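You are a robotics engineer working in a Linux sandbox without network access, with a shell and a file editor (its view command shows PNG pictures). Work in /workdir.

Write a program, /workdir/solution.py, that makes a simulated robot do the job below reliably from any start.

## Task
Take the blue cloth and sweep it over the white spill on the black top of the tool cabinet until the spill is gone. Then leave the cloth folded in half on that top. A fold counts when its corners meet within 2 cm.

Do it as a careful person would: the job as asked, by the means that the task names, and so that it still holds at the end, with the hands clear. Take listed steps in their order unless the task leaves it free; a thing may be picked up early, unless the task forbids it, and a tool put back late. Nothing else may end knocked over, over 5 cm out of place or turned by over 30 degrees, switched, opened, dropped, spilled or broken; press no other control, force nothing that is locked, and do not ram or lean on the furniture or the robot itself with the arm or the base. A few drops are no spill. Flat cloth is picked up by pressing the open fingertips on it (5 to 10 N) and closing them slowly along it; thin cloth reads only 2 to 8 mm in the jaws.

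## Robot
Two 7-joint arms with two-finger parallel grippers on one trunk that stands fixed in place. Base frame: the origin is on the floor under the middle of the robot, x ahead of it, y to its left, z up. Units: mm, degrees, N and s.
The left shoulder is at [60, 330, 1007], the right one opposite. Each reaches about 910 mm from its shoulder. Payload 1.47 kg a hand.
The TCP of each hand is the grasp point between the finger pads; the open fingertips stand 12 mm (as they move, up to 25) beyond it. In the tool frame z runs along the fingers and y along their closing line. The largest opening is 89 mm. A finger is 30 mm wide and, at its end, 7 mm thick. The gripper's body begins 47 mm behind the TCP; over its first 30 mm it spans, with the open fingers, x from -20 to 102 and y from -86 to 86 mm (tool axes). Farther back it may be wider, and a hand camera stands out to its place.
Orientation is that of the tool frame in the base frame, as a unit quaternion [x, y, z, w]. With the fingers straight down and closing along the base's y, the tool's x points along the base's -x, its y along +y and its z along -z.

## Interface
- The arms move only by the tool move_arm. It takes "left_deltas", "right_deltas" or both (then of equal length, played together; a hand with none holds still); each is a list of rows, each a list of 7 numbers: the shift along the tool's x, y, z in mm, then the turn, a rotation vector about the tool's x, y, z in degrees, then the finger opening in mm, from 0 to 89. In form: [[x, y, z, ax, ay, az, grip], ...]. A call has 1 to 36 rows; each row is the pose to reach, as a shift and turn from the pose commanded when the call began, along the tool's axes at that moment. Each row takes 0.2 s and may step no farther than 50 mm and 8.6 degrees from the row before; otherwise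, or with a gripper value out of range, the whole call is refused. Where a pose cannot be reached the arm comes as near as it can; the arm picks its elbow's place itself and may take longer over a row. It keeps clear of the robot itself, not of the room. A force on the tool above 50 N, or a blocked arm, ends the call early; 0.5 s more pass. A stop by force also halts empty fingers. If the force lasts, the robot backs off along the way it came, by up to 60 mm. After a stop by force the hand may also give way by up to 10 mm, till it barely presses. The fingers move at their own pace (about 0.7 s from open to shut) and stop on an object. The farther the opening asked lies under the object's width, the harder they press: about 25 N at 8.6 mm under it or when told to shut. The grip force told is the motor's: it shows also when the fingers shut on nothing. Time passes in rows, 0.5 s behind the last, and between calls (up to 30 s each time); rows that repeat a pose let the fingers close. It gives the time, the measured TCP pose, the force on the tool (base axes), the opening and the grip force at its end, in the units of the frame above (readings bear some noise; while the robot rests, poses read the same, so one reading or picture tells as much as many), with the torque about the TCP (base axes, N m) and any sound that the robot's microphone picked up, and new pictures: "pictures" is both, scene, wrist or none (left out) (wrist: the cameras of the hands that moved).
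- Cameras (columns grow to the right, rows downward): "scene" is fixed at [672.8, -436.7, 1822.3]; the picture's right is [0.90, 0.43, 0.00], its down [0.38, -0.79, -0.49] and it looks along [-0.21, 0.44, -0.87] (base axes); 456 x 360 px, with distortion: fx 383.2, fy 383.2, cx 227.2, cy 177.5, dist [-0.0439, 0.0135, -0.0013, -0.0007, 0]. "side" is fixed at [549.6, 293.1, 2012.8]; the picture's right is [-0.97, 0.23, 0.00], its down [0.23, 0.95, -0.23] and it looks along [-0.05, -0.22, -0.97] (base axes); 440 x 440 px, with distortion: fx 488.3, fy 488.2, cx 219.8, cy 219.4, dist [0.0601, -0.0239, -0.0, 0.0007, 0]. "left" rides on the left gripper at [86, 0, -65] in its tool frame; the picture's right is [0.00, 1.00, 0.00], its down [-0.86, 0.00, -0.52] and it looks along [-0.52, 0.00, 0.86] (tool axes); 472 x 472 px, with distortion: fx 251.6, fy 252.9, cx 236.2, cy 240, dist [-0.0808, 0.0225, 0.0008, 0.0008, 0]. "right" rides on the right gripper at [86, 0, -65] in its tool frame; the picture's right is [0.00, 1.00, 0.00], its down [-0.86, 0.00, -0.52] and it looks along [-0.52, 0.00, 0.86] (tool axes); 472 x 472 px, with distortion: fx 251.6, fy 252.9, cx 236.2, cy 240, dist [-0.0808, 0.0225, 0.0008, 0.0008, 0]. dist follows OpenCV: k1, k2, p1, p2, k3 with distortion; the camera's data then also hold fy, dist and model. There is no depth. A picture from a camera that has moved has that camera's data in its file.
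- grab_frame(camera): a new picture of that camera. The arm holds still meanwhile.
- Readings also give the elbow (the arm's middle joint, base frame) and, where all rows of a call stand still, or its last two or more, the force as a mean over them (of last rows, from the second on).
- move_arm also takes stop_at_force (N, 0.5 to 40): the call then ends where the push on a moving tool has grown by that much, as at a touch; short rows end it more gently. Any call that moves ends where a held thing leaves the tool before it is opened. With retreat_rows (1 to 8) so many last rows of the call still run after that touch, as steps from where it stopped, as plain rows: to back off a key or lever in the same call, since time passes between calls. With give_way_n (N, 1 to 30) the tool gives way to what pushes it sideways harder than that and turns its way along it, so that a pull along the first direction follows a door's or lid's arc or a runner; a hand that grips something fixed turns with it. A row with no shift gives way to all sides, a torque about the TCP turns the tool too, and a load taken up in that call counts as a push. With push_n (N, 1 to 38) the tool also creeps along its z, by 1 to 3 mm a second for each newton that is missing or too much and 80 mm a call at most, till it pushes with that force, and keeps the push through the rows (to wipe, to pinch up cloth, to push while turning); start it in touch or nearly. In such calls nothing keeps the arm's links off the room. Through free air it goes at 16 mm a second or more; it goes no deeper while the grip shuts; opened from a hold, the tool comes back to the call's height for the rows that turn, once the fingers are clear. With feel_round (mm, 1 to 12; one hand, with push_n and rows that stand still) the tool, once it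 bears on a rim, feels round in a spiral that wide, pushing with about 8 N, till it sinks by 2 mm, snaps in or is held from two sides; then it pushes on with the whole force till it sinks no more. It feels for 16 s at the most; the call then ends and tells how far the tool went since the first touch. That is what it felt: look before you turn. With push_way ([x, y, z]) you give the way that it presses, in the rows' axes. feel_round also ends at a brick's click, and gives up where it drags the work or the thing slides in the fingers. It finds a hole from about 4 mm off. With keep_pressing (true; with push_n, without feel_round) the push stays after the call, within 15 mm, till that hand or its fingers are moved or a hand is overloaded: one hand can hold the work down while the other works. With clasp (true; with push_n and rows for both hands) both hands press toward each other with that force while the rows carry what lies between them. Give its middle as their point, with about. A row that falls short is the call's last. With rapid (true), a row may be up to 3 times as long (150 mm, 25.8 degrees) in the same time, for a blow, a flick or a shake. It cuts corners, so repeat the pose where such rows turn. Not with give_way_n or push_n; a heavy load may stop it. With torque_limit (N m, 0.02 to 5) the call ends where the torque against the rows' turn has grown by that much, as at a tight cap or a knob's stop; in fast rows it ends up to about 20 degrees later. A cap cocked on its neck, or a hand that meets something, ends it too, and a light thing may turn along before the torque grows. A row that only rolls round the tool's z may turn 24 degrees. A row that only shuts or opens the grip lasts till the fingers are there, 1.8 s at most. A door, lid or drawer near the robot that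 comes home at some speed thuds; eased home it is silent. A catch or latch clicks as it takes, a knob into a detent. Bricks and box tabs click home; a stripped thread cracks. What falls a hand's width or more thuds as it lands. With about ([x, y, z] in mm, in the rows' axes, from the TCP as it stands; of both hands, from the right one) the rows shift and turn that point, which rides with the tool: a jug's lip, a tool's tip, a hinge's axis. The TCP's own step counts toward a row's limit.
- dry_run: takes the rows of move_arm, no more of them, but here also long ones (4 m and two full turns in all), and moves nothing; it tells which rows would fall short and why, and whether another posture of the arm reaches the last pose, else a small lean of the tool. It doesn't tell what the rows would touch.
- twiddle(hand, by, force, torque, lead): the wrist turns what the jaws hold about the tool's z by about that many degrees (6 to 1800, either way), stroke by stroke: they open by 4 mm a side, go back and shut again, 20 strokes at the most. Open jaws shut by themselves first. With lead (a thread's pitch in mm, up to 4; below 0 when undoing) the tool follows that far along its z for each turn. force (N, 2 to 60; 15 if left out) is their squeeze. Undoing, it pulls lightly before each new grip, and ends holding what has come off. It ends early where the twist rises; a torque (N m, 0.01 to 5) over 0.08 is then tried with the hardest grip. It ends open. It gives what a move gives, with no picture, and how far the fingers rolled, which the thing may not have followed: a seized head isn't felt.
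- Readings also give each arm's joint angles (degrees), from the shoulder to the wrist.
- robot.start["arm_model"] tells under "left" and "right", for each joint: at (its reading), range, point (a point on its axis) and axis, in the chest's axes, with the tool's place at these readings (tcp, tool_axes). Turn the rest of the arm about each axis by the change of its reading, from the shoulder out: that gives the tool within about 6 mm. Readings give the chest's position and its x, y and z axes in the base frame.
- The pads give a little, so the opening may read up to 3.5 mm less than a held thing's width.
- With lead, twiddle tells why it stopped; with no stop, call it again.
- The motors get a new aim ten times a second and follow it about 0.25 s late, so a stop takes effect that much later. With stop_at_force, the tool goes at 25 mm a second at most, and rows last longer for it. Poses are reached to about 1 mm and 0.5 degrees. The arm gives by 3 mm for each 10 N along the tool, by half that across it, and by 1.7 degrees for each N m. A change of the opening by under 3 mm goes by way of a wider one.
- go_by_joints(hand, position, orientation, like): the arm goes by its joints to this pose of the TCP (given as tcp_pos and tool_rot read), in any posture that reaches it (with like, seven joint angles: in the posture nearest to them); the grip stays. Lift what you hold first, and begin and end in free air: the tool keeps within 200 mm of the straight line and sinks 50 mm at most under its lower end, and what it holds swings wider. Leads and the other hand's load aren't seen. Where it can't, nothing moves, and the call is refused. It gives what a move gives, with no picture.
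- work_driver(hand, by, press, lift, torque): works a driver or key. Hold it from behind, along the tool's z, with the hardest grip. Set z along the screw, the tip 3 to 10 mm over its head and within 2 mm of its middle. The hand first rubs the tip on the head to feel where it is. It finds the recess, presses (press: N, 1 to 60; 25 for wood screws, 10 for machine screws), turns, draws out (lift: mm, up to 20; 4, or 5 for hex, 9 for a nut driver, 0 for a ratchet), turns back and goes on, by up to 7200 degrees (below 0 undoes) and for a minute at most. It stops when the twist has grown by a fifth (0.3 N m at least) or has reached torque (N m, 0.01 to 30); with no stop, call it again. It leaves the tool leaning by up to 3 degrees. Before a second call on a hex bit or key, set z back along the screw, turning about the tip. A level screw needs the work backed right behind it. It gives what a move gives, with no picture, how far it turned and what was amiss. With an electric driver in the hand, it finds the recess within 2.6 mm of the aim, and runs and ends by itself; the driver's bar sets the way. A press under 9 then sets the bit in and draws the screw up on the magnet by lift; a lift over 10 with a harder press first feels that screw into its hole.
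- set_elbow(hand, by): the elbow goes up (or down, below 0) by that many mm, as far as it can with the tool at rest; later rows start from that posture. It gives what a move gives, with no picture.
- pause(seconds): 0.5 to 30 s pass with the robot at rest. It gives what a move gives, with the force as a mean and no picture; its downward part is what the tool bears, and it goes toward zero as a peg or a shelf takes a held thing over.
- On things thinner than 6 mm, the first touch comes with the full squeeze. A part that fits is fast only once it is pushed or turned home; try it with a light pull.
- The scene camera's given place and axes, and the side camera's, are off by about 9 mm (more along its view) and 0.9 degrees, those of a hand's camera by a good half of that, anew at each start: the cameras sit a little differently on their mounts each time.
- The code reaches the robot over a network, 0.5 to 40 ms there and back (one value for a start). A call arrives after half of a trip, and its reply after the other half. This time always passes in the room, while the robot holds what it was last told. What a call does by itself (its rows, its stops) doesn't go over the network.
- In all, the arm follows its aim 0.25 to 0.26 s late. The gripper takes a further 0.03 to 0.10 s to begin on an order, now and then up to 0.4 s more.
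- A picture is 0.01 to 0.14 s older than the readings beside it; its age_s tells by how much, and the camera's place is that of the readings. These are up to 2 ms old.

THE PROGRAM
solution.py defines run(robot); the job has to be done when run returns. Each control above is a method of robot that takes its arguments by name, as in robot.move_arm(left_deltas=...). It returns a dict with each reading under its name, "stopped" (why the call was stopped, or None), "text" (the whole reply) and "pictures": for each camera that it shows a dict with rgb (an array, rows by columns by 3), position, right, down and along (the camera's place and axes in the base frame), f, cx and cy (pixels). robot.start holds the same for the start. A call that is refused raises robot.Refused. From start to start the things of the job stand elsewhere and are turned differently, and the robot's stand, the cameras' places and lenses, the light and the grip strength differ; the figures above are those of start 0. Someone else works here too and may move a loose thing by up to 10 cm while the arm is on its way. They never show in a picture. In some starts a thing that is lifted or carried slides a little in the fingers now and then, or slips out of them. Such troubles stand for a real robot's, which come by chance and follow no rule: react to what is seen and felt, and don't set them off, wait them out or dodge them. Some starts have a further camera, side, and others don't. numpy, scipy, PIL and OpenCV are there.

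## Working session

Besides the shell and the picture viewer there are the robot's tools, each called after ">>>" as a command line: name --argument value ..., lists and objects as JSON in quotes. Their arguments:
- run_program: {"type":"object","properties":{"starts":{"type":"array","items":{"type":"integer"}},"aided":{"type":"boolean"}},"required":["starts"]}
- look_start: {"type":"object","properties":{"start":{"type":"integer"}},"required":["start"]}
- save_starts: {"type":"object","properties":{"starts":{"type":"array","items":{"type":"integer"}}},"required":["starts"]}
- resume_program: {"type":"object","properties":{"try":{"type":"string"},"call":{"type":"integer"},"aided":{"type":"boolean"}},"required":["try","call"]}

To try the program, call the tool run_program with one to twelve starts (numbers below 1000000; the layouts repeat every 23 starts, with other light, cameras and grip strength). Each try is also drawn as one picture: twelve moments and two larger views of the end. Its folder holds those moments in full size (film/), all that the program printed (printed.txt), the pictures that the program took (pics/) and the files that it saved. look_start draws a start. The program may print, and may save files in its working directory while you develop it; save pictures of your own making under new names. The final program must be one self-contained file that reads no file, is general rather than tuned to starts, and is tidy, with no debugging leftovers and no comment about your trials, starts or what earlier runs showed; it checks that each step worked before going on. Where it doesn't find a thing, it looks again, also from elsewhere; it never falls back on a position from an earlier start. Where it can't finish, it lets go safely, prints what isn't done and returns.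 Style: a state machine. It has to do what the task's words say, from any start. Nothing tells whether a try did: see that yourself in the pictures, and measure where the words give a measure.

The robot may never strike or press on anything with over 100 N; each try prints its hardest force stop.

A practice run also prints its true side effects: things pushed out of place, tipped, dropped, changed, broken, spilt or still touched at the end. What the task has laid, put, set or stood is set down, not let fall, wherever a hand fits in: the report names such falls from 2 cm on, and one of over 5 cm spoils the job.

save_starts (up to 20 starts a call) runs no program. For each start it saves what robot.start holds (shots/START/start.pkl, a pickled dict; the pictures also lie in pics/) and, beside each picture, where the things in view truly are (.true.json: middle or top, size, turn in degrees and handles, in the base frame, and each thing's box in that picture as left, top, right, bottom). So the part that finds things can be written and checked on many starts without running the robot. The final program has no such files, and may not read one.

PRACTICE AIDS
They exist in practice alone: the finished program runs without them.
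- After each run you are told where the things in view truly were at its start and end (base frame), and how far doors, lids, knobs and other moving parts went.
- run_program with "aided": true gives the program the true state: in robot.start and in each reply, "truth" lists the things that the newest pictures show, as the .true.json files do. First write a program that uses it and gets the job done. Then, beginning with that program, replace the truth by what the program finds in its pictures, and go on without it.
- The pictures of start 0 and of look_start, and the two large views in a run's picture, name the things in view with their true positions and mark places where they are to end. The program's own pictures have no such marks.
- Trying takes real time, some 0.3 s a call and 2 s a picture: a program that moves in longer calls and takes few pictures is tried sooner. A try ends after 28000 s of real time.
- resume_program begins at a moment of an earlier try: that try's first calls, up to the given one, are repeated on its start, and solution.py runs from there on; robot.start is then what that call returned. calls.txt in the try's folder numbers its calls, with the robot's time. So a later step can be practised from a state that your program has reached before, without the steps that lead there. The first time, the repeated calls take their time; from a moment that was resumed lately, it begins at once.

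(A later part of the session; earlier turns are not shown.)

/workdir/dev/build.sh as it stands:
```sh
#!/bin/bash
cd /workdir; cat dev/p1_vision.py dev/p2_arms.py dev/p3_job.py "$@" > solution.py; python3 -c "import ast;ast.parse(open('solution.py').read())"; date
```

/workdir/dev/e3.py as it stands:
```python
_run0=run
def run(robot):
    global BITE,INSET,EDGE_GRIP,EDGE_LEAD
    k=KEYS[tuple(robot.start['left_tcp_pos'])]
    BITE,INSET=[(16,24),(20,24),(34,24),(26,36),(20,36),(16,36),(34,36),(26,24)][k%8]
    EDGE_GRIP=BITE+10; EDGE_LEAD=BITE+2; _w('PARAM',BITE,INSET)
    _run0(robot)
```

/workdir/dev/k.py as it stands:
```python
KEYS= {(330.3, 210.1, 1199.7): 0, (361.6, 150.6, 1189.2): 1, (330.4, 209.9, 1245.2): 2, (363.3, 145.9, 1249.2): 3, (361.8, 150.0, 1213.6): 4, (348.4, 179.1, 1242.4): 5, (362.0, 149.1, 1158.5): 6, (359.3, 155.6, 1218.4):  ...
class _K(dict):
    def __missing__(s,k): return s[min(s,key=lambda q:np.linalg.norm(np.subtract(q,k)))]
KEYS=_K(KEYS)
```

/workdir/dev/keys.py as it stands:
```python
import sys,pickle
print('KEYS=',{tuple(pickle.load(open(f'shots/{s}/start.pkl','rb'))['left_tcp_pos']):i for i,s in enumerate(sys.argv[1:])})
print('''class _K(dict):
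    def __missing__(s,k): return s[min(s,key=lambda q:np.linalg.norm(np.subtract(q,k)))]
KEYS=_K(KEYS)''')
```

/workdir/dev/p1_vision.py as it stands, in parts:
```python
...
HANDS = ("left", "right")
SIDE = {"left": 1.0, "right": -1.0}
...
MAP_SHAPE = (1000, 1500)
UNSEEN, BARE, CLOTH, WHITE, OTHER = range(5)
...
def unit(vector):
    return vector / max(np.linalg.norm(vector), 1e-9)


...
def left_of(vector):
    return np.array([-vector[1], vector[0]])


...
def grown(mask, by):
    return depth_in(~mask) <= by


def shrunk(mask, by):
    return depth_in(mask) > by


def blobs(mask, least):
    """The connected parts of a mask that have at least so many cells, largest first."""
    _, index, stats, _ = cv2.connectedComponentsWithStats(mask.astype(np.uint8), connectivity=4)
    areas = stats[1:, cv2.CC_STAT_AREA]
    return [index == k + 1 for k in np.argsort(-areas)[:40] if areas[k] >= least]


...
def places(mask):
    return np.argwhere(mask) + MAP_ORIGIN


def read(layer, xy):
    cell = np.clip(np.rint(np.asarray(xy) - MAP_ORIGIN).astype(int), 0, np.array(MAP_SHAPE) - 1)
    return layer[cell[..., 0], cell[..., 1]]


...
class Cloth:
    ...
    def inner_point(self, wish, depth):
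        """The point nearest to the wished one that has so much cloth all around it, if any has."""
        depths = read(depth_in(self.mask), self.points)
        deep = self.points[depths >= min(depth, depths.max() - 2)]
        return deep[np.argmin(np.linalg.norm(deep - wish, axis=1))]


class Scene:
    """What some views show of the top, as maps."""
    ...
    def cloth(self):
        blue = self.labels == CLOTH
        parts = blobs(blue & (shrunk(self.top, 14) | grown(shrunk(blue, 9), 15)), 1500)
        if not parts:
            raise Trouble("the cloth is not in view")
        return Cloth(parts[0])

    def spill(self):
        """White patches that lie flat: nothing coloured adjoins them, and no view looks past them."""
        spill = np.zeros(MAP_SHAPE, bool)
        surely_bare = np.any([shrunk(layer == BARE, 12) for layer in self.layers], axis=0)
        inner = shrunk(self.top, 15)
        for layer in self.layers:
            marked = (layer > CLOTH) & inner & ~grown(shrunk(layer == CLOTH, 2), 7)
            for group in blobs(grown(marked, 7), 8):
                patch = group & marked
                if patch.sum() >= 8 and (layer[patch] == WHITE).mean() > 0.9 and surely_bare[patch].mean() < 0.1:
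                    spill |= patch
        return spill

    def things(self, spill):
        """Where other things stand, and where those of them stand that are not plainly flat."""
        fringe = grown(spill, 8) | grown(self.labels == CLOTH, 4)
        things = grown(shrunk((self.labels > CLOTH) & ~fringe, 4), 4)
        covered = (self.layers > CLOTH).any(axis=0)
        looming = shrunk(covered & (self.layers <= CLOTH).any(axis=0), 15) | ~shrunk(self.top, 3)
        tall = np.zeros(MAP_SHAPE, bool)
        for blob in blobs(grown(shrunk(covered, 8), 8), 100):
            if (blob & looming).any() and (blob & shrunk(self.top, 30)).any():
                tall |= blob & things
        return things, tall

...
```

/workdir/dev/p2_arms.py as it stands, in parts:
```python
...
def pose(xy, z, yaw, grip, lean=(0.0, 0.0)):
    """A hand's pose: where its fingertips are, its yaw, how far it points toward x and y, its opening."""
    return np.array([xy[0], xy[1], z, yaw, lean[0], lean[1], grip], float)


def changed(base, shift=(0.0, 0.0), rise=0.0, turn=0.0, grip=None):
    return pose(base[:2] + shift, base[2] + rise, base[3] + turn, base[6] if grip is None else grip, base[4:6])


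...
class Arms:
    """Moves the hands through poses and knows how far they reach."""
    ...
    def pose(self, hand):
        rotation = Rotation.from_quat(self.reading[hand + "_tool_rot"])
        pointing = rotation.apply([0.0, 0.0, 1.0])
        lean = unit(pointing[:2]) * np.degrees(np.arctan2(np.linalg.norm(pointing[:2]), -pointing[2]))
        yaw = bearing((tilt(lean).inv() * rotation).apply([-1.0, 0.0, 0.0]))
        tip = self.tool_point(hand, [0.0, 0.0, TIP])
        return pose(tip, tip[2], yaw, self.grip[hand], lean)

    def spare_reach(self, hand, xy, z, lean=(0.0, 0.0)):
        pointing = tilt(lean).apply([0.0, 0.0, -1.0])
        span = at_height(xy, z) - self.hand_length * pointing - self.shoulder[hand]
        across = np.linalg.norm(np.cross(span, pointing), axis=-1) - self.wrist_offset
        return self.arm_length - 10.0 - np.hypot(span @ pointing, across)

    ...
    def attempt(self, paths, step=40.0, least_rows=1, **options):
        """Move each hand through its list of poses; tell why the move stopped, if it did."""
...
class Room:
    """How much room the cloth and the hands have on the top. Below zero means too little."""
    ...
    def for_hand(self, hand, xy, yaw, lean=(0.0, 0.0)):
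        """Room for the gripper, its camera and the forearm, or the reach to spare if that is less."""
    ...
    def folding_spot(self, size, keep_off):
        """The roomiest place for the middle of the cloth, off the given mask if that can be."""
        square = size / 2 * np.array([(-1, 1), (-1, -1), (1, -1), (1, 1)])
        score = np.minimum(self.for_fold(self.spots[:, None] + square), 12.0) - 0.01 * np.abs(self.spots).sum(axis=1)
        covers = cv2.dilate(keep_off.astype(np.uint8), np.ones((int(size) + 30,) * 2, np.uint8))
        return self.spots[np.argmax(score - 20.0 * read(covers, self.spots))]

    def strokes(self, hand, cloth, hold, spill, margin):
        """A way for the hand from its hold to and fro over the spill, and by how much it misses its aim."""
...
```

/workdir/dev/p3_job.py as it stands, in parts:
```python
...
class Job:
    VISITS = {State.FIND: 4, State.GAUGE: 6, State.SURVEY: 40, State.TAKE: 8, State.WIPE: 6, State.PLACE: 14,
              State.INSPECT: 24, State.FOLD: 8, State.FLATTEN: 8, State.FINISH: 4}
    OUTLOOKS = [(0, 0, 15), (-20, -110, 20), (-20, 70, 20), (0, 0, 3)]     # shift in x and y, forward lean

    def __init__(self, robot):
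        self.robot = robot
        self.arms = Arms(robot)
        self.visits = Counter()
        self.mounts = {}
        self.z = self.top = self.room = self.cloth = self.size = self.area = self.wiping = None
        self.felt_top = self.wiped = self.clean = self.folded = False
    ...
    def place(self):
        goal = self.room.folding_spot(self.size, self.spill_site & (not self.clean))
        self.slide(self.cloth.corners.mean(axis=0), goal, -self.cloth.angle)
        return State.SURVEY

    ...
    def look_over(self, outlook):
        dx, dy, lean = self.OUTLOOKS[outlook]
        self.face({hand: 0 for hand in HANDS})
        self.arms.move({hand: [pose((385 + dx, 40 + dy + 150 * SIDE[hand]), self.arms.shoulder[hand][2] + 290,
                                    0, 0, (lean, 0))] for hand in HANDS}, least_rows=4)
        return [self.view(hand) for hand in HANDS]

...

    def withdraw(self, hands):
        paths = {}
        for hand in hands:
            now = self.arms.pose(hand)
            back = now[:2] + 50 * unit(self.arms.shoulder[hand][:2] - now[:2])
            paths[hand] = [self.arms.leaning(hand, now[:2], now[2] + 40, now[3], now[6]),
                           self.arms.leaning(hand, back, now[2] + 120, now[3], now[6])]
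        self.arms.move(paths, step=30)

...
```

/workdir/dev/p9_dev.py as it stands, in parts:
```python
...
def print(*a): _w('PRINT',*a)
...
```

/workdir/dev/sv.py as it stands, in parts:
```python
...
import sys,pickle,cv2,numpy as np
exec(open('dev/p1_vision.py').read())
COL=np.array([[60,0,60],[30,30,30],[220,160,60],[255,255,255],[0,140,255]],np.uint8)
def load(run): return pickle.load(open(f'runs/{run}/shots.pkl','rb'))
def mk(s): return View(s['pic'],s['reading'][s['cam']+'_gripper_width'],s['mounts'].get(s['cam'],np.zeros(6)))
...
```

View /tmp/a.png

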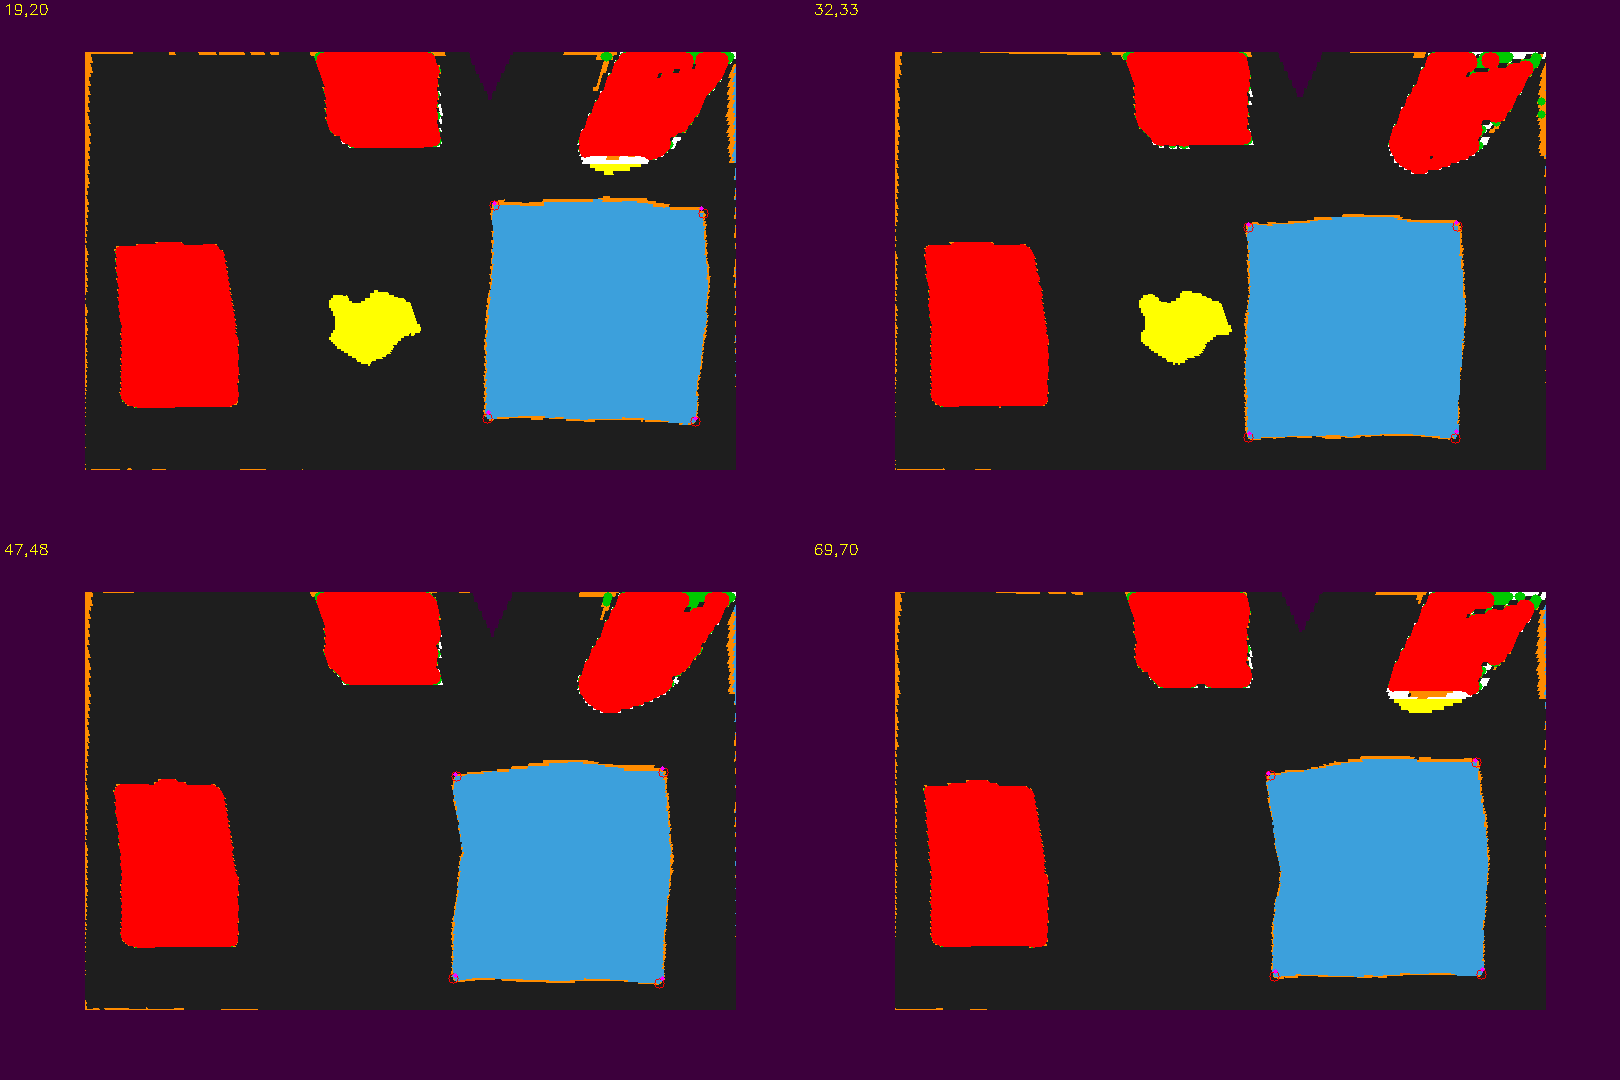

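View /tmp/b.png

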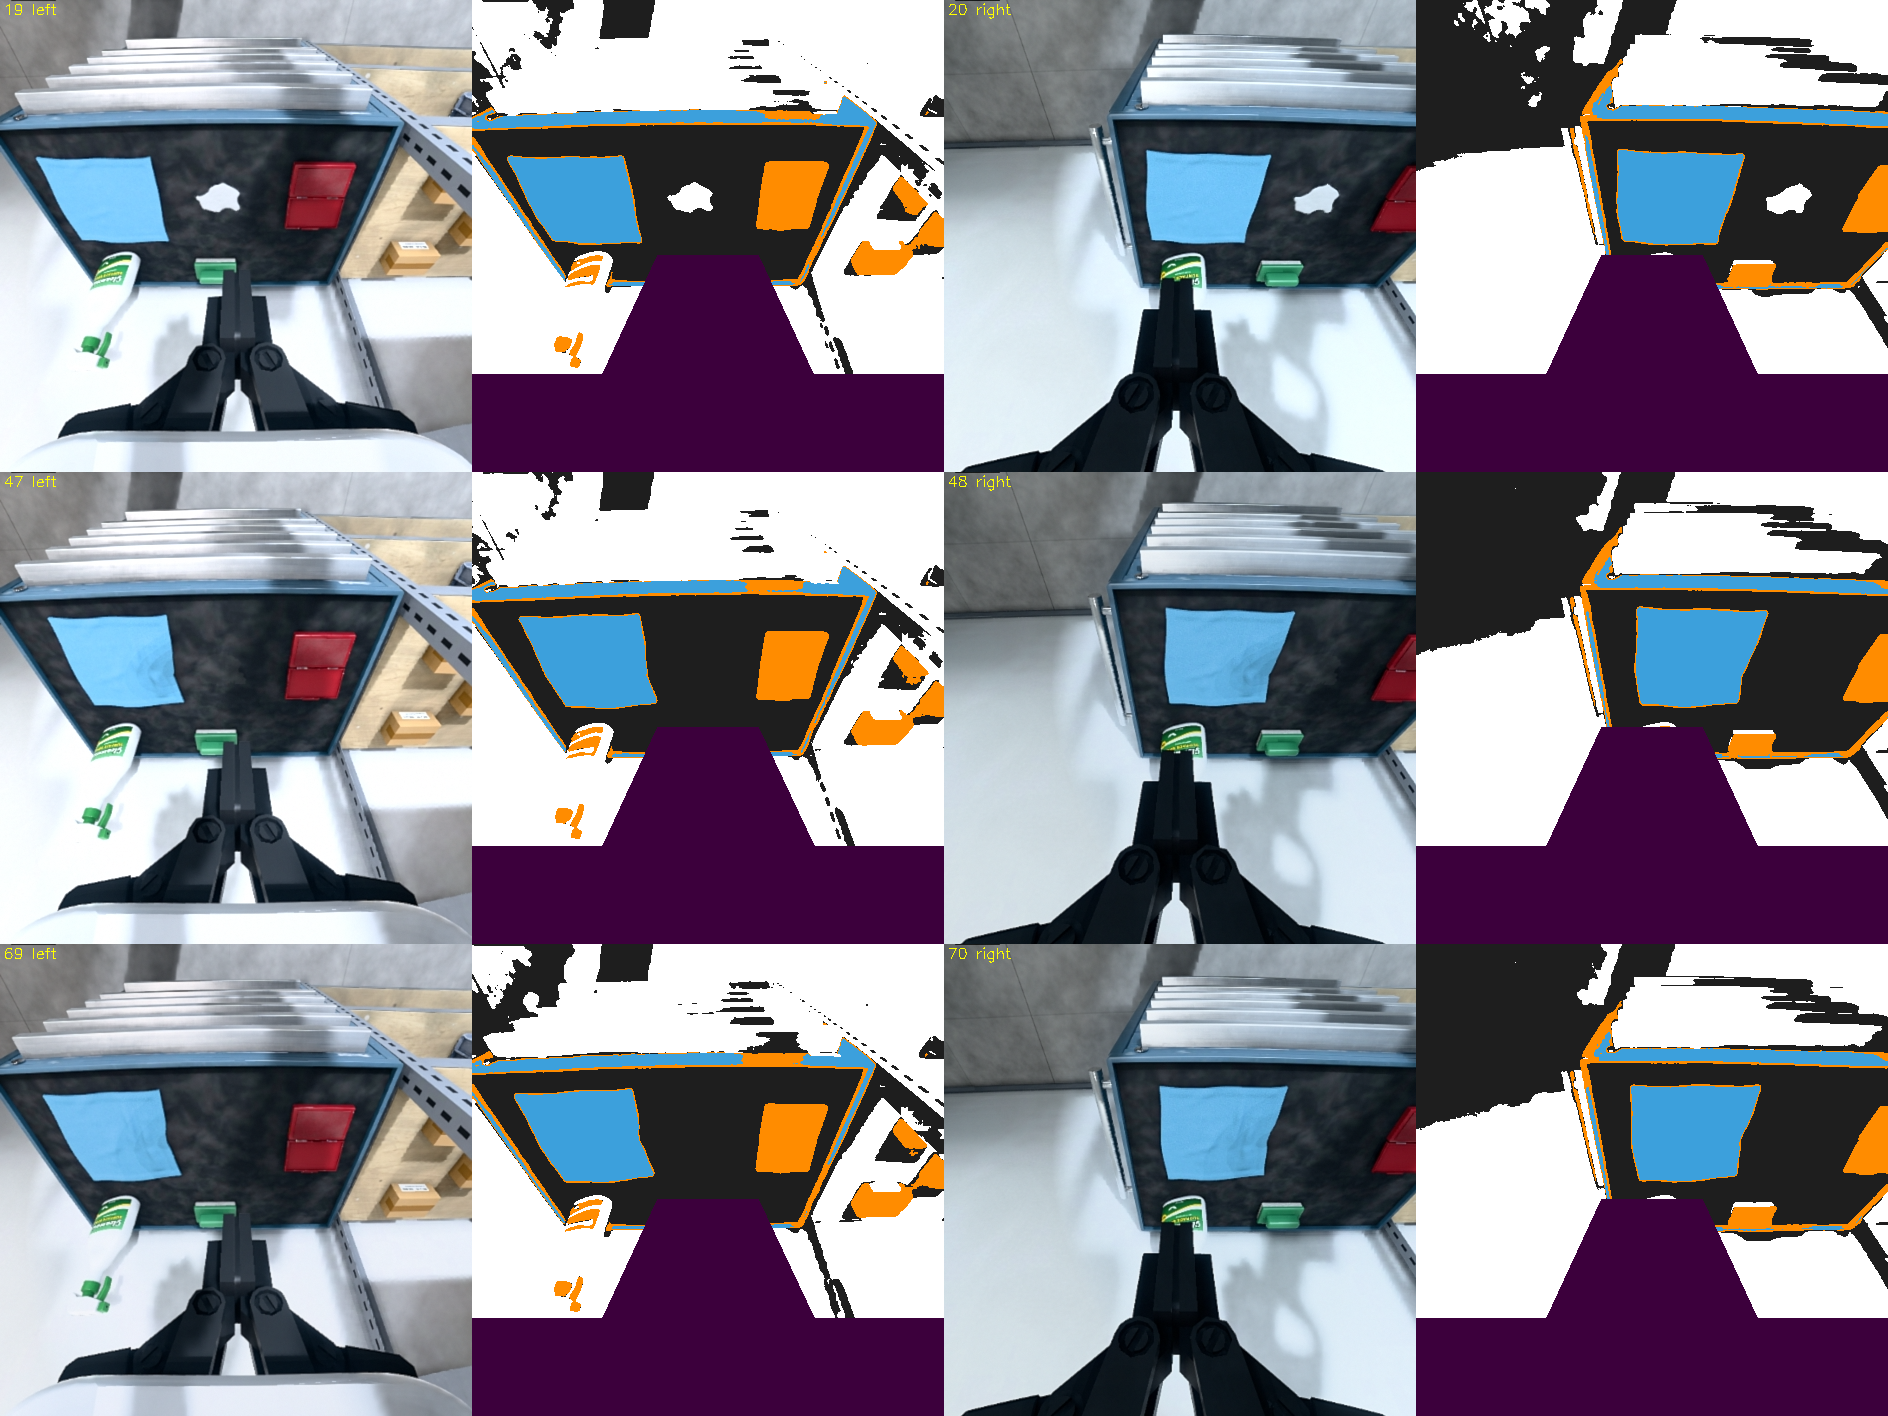

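```bash
cd /workdir; for s in 4 9; do sed -n '/> fold/,/> finish/p' runs/010_start$s/log.txt | cut -c1-220 | sed 's/stopped in.*now li//'; done; python3 dev/sv.py 010_start4 /tmp/a.png 4 1 T 49 50 52 53; python3 dev/sv.py 010_start9 /tmp/b.png 4 1 T 49 50 52 53; python3 -c "
import cv2,numpy as np
cv2.imwrite('/tmp/a.png',np.vstack([cv2.imread('/tmp/a.png')[100:400],cv2.imread('/tmp/b.png')[100:400]]))"
```

```text
> fold
  [41] t=75.0 l=[423, 66, 1029] Fz=-1.0 w=35.7 r=[425, -78, 1030] Fz=-0.3 w=36.0   [[413, 96, 963], [417, -112, 963], [626, -104, 963], [612, 103, 964]] 969.0 1.0
> sight_corner
  [42] pic left
  -> [414.33333333  96.66666667]
> sight_corner
  [43] pic right
  -> [ 417.33333333 -112.        ]
  [44] t=76.0 l=[424, 59, 1012] Fz=0.1 w=35.7 r=[424, -76, 1012] Fz=0.4 w=36.0   [[413, 96, 963], [417, -112, 963], [626, -104, 963], [612, 103, 964]] 969.0 1.0
  [45] t=78.3 l=[424, 60, 988] Fz=0.5 w=35.7 r=[426, -75, 989] Fz=1.3 w=36.0 stopped in row 9 (right hand): the force on the tool changed by as much as was asked; the commanded pose now l  [[413, 95, 963], [418, -111, 96
  [46] t=79.4 l=[425, 60, 987] Fz=6.8 w=36.0 r=[426, -75, 987] Fz=6.9 w=36.4   [[413, 94, 964], [418, -111, 963], [626, -104, 963], [612, 103, 964]] 968.0 1.0
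  [47] t=87.0 l=[425, 60, 988] Fz=6.5 w=6.2 r=[426, -75, 988] Fz=6.2 w=4.4   [[416, 91, 970], [412, -104, 965], [610, -112, 963], [609, 95, 964]] 976.0 0.95
  [48] t=90.1 l=[554, 62, 1037] Fz=-0.2 w=4.6 r=[555, -73, 1035] Fz=0.0 w=3.8   [[553, 96, 1018], [547, -105, 1010], [610, -112, 963], [608, 95, 964]] 1024.0 0.53
> sight_corner
  [49] pic left
  -> [607.8  95.8]
> sight_corner
  [50] pic right
  -> [ 608.8 -111.8]
  [51] t=91.7 l=[575, 59, 1000] Fz=0.1 w=4.6 r=[577, -76, 1000] Fz=0.6 w=3.8   [[576, 93, 981], [571, -108, 975], [610, -112, 963], [608, 95, 964]] 988.0 0.52
  [52] pic left
  [53] pic right
  [54] t=93.3 l=[589, 58, 1000] Fz=-0.8 w=29.5 r=[590, -76, 1001] Fz=-0.9 w=29.8   [[610, 94, 974], [615, -111, 976], [611, -112, 963], [608, 95, 964]] 977.0 0.53
  [55] t=94.8 l=[593, 58, 1041] Fz=-0.5 w=29.5 r=[595, -77, 1041] Fz=1.2 w=29.8   [[610, 94, 974], [615, -111, 976], [611, -112, 963], [608, 95, 964]] 977.0 0.53
> inspect
  [56] t=96.2 l=[510, 77, 1156] Fz=0.6 w=0.0 r=[510, -80, 1155] Fz=0.1 w=0.2   [[610, 94, 974], [615, -111, 976], [611, -112, 963], [608, 95, 964]] 977.0 0.53
  [57] pic left
  [58] pic right
  z 959.8 top [ 377. -211.] [811. 446.] corners [[505, 94], [511, -119], [620, -109], [614, 93]] sides [213. 109. 202. 109.] area 22732 ang 1.9 [92, 102, 107, 108] spill 0 room 17 size 208.6
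> finish
> fold
  [41] t=74.6 l=[434, 32, 1029] Fz=-0.4 w=44.0 r=[435, -103, 1029] Fz=0.8 w=44.3   [[419, 68, 963], [424, -140, 963], [633, -131, 963], [619, 76, 964]] 969.0 1.0
> sight_corner
  [42] pic left
  -> [418.75  67.25]
> sight_corner
  [43] pic right
  -> [ 424.75 -141.25]
  [44] t=75.6 l=[432, 30, 1013] Fz=-0.1 w=44.0 r=[435, -105, 1013] Fz=-0.2 w=44.3   [[419, 68, 963], [424, -140, 963], [633, -131, 963], [619, 76, 964]] 969.0 1.0
  [45] t=77.8 l=[432, 32, 987] Fz=1.0 w=44.0 r=[438, -106, 987] Fz=1.8 w=44.3 stopped in row 9 (right hand): the force on the tool changed by as much as was asked; the commanded pose now l  [[419, 67, 963], [425, -140, 9
  [46] t=79.0 l=[432, 32, 986] Fz=4.7 w=44.2 r=[438, -106, 986] Fz=6.6 w=44.8   [[419, 67, 963], [425, -140, 963], [633, -131, 963], [619, 76, 964]] 969.0 1.0
  [47] t=86.1 l=[433, 32, 988] Fz=7.5 w=7.8 r=[438, -106, 988] Fz=6.8 w=8.6   [[424, 66, 966], [428, -136, 963], [615, -137, 963], [610, 70, 964]] 978.0 0.91
  [48] t=90.0 l=[563, 36, 1036] Fz=0.5 w=7.8 r=[568, -102, 1036] Fz=0.0 w=8.5   [[558, 70, 1014], [564, -134, 1009], [616, -137, 963], [610, 70, 964]] 1025.0 0.5
> sight_corner
  [49] pic left
  -> [610.    70.25]
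> sight_corner
  [50] pic right
  -> [ 617.25 -138.25]
  [51] t=91.6 l=[569, 33, 1002] Fz=0.1 w=7.8 r=[575, -103, 1001] Fz=1.1 w=8.5   [[566, 68, 980], [573, -134, 973], [616, -137, 963], [610, 70, 964]] 991.0 0.51
  [52] pic left
  [53] pic right
  [54] t=93.2 l=[584, 34, 1001] Fz=0.6 w=29.6 r=[590, -102, 1001] Fz=-1.1 w=29.6   [[594, 67, 1000], [605, -133, 999], [616, -137, 963], [610, 70, 964]] 1000.0 0.51
  [55] t=94.5 l=[589, 35, 1042] Fz=-0.3 w=29.6 r=[595, -101, 1041] Fz=-0.2 w=29.6   [[623, 71, 970], [629, -135, 972], [616, -137, 963], [610, 70, 963]] 976.0 0.54
> inspect
  [56] t=96.6 l=[520, 47, 1155] Fz=0.0 w=0.0 r=[519, -114, 1154] Fz=-0.3 w=0.1   [[623, 71, 970], [629, -135, 972], [616, -137, 963], [610, 70, 963]] 976.0 0.54
  [57] pic left
  [58] pic right
  z 959.8 top [ 383. -208.] [811. 448.] corners [[515, 65], [520, -146], [634, -135], [626, 69]] sides [211. 115. 204. 111.] area 23563 ang 2.5 [100, 97, 101, 98] spill 0 room 11 size 212.2
> finish
```

View /tmp/a.png

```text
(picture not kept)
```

```bash
cd /workdir; cat > dev/fw.py <<'E'
# fw.py prefix : fold-line width at the laying pose against the final gap
import sys,glob,re; sys.path.insert(0,'dev')
from sv import *
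for pre in sys.argv[1:]:
 for f in sorted(glob.glob(f'runs/{pre}_*/shots.pkl'),key=lambda f:int(re.findall(r'start(\d+)',f)[0])):
    run=f.split('/')[1]; d=load(run); S=d['shots']
    par=[l.strip() for l in open(f'runs/{run}/log.txt') if l.startswith('PARAM')]
    for i,s in enumerate(S):
        h=s['cam']; r=s['reading']
        if not(1.5<r[h+'_gripper_width']<14 and r[h+'_tcp_pos'][2]<1045): continue
        later=[t for t in S[i:] if t['reading'][h+'_gripper_width']<1]
        if not later: continue
        C=np.array(later[0]['truth']['own_corners']); a=-left_of(unit(C[3,:2]-C[2,:2]))
        o=Scene([mk(s)],s['z'],d['top']).cloth().outline
        def ex(w):
            q=o@unit(w); return o[q>q.max()-1].mean(0)
        far=ex(a+SIDE[h]*left_of(a)); near=ex(-a+0.6*SIDE[h]*left_of(a))
        g=(C[0]-C[3]) if h=='left' else C[1]-C[2]
        tip=Rotation.from_quat(r[h+'_tool_rot']).apply([0,0,25])+r[h+'_tcp_pos']
        W=(far-near)@a
        print(run,par,h,'z',round(tip[2]-s['z']),'w',r[h+'_gripper_width'],'W',round(W,1),'tip-fold',round((tip[:2]-near)@a,1),'gap',round(g[:2]@a,1),g[2],'gap+2W',round(g[:2]@a+2*W,1),'lead',round(((C[0] if h=='left' else C[1])-tip)[:2]@a,1))
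E
python3 dev/fw.py 008 010
```

```text
008_start6 [] left z 51 w 4.1 W 104.5 tip-fold 48.7 gap -2.0 11.0 gap+2W 207.1 lead 53.2
008_start6 [] right z 52 w 4.0 W 101.6 tip-fold 48.7 gap 0.1 17.0 gap+2W 203.3 lead 52.8
010_start4 ['PARAM 26 36'] left z 53 w 4.6 W 102.1 tip-fold 52.5 gap 2.0 10.0 gap+2W 206.1 lead 51.7
010_start4 ['PARAM 26 36'] right z 51 w 3.8 W 99.5 tip-fold 50.8 gap 4.0 13.0 gap+2W 202.9 lead 54.9
010_start4 ['PARAM 26 36'] left z 16 w 4.6 W 101.5 tip-fold 73.4 gap 2.0 10.0 gap+2W 205.0 lead 30.2
010_start4 ['PARAM 26 36'] right z 16 w 3.8 W 104.5 tip-fold 78.0 gap 4.0 13.0 gap+2W 213.1 lead 32.3
010_start9 ['PARAM 34 36'] left z 52 w 7.8 W 95.9 tip-fold 52.6 gap 13.0 7.0 gap+2W 204.8 lead 56.3
010_start9 ['PARAM 34 36'] right z 52 w 8.5 W 97.7 tip-fold 54.1 gap 13.1 9.0 gap+2W 208.4 lead 55.4
010_start9 ['PARAM 34 36'] left z 17 w 7.8 W 96.8 tip-fold 59.7 gap 13.0 7.0 gap+2W 206.6 lead 49.8
010_start9 ['PARAM 34 36'] right z 17 w 8.5 W 99.2 tip-fold 64.2 gap 13.1 9.0 gap+2W 211.4 lead 47.3
```

```bash
cd /workdir; python3 - <<'E'
p='dev/p1_vision.py'; s=open(p).read()
a=s.index('    def spill(self):'); b=s.index('    def things(self')
s=s[:a]+'''    def spill(self):
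        """White patches that lie flat: in no view does colour adjoin them or the top show in their place."""
        spill = np.zeros(MAP_SHAPE, bool)
        surely_bare = np.any([shrunk(layer == BARE, 12) for layer in self.layers], axis=0)
        marked = shrunk(self.top, 15) & np.array([(layer > CLOTH) & ~grown(shrunk(layer == CLOTH, 2), 7)
                                                  for layer in self.layers])
        for group in blobs(grown(marked.any(axis=0), 7), 8):
            patch = group & marked.any(axis=0)
            white = (self.layers[group & marked] == WHITE).mean() > 0.9
            if patch.sum() >= 8 and white and surely_bare[patch].mean() < 0.1:
                spill |= patch
        return spill

'''+s[b:]
open(p,'w').write(s)
p='dev/p3_job.py'; s=open(p).read()
s=s.replace("OUTLOOKS = [(0, 0, 15), (-20, -110, 20), (-20, 70, 20), (0, 0, 3)] ","OUTLOOKS = [(0, 0, 22), (-30, -110, 22), (-30, 70, 22), (-40, 0, 8)] ")
s=s.replace("pose((385 + dx,","pose((430 + dx,")
s=s.replace('''    def withdraw(self, hands):
        paths = {}
''','''    def withdraw(self, hands):
        """Lift the empty hands off the cloth, which may end the first move early, and draw them back."""
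        self.arms.attempt({hand: [changed(self.arms.pose(hand), rise=20)] for hand in hands}, step=10)
        paths = {}
''')
s=s.replace("now[2] + 40, now[3]","now[2] + 25, now[3]").replace("now[2] + 120, now[3]","now[2] + 100, now[3]")
open(p,'w').write(s)
E
cat > dev/t3.py <<'E'
import sys,glob,re; sys.path.insert(0,'dev')
from sv import *
for pre in sys.argv[1:]:
 for f in sorted(glob.glob(f'runs/{pre}_*/shots.pkl')):
    run=f.split('/')[1]; d=load(run); S=d['shots']; out=[]
    for a,b in zip(S,S[1:]):
        if b['n']==a['n']+1 and a['reading']['left_tcp_pos'][2]>1290 and a['z'] and a['mounts']:
            sp=Scene([mk(a),mk(b)],a['z'],d['top']).spill(); out.append((a['n'],[int(x.sum()) for x in blobs(sp,1)]))
    print(run,out)
E
python3 dev/t3.py 010
```

```text
010_start1 [(19, [4554]), (32, [4775]), (43, [4876]), (54, [4728]), (65, [4708]), (76, [4697]), (87, [4896]), (98, [4876]), (109, [4648])]
010_start10 [(19, [4857]), (30, [4858]), (43, [4838]), (56, [4918]), (67, [4874]), (78, [4841]), (89, [4844]), (100, [4827]), (111, [4826])]
010_start2 [(19, [4558]), (32, [4590]), (47, []), (58, []), (69, []), (80, []), (91, []), (102, []), (113, []), (124, []), (137, []), (148, [])]
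010_start3 [(19, [5073]), (30, [5088]), (41, [5018]), (52, [5044]), (63, [5139]), (74, [5105]), (87, [5087]), (98, [5063]), (111, [5033])]
010_start4 [(19, [4492]), (34, []), (62, [])]
010_start5 [(19, [5082]), (30, [5179]), (45, []), (56, []), (67, []), (78, []), (89, []), (100, []), (111, []), (122, []), (133, []), (144, []), (157, [])]
010_start7 [(19, [5168]), (30, [4910]), (41, [5151]), (52, [5151]), (63, [4872]), (79, []), (92, []), (103, []), (114, []), (125, [])]
010_start9 [(19, [4773]), (34, []), (62, [])]
```

```bash
cd /workdir; cat > dev/t4.py <<'E'
import sys,glob,re,pickle,types; sys.path.insert(0,'dev')
from sv import *
exec(open('dev/p2_arms.py').read())
arms=Arms(types.SimpleNamespace(start=pickle.load(open('shots/0/start.pkl','rb'))))
print(arms.arm_length,arms.hand_length,arms.wrist_offset,[round(float(arms.spare_reach(h,(430+dx,40+dy+150*SIDE[h]),1297,(l,0)))) for dx,dy,l in [(0, 0, 22), (-30, -110, 22), (-30, 70, 22), (-40, 0, 8)] for h in HANDS])
for pre in sys.argv[1:]:
 for f in sorted(glob.glob(f'runs/{pre}_*/shots.pkl')):
    run=f.split('/')[1]; d=load(run); a,b=[s for s in d['shots'] if s['n'] in(19,20)]
    sc=Scene([mk(a),mk(b)],a['z'],d['top']); sp=sc.spill(); cl=sc.cloth(); room=Room(sc,sp,arms,a['z'])
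    toward = unit(places(sp).mean(axis=0) - cl.centre); hold = cl.inner_point(cl.centre + 0.3 * 209 * toward, 42)
    print(run,hold,[(round(room.strokes(h,cl,hold,sp,3)[1],1),round(float(room.for_hand(h,hold,0)))) for h in HANDS],room.folding_spot(209,sp))
E
python3 dev/t4.py 010
```

```text
648.8458401304604 271.8071349170975 75.96142543431922 [74, 53, 52, 89, 95, 37, 36, 17]
010_start1 [588.  46.] [(np.float64(1.5), 59), (np.float64(71.3), 15)] [568.   0.]
010_start10 [582.  -5.] [(np.float64(1.7), 40), (np.float64(32.1), 45)] [564. -12.]
010_start2 [584.  -4.] [(np.float64(1.6), 39), (np.float64(34.2), 43)] [568. -36.]
010_start3 [589.  44.] [(np.float64(4.4), 57), (np.float64(74.6), 15)] [572.   0.]
010_start4 [537.  -5.] [(np.float64(2.6), 74), (np.float64(11.3), 79)] [516. -12.]
010_start5 [585.  -7.] [(np.float64(1.5), 37), (np.float64(34.0), 44)] [568. -28.]
010_start7 [587.  -5.] [(np.float64(3.2), 36), (np.float64(34.8), 41)] [564. -16.]
010_start9 [541.  -4.] [(np.float64(3.1), 71), (np.float64(13.2), 76)] [520. -12.]
```

```bash
cd /workdir; sed -i 's/BITE,INSET=.*/BITE,INSET=[(18,36),(22,36),(26,36),(30,36),(22,44),(26,44),(24,32),(28,32)][k%8]/' dev/e3.py; sed -i 's/EDGE_LEAD=BITE+2/EDGE_LEAD=30+1.5*(BITE-26)/' dev/e3.py;  python3 dev/keys.py 1 2 3 5 7 10 11 12 > dev/k.py; bash dev/build.sh dev/p9_dev.py dev/k.py dev/e3.py
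```

```text
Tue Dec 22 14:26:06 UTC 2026
```

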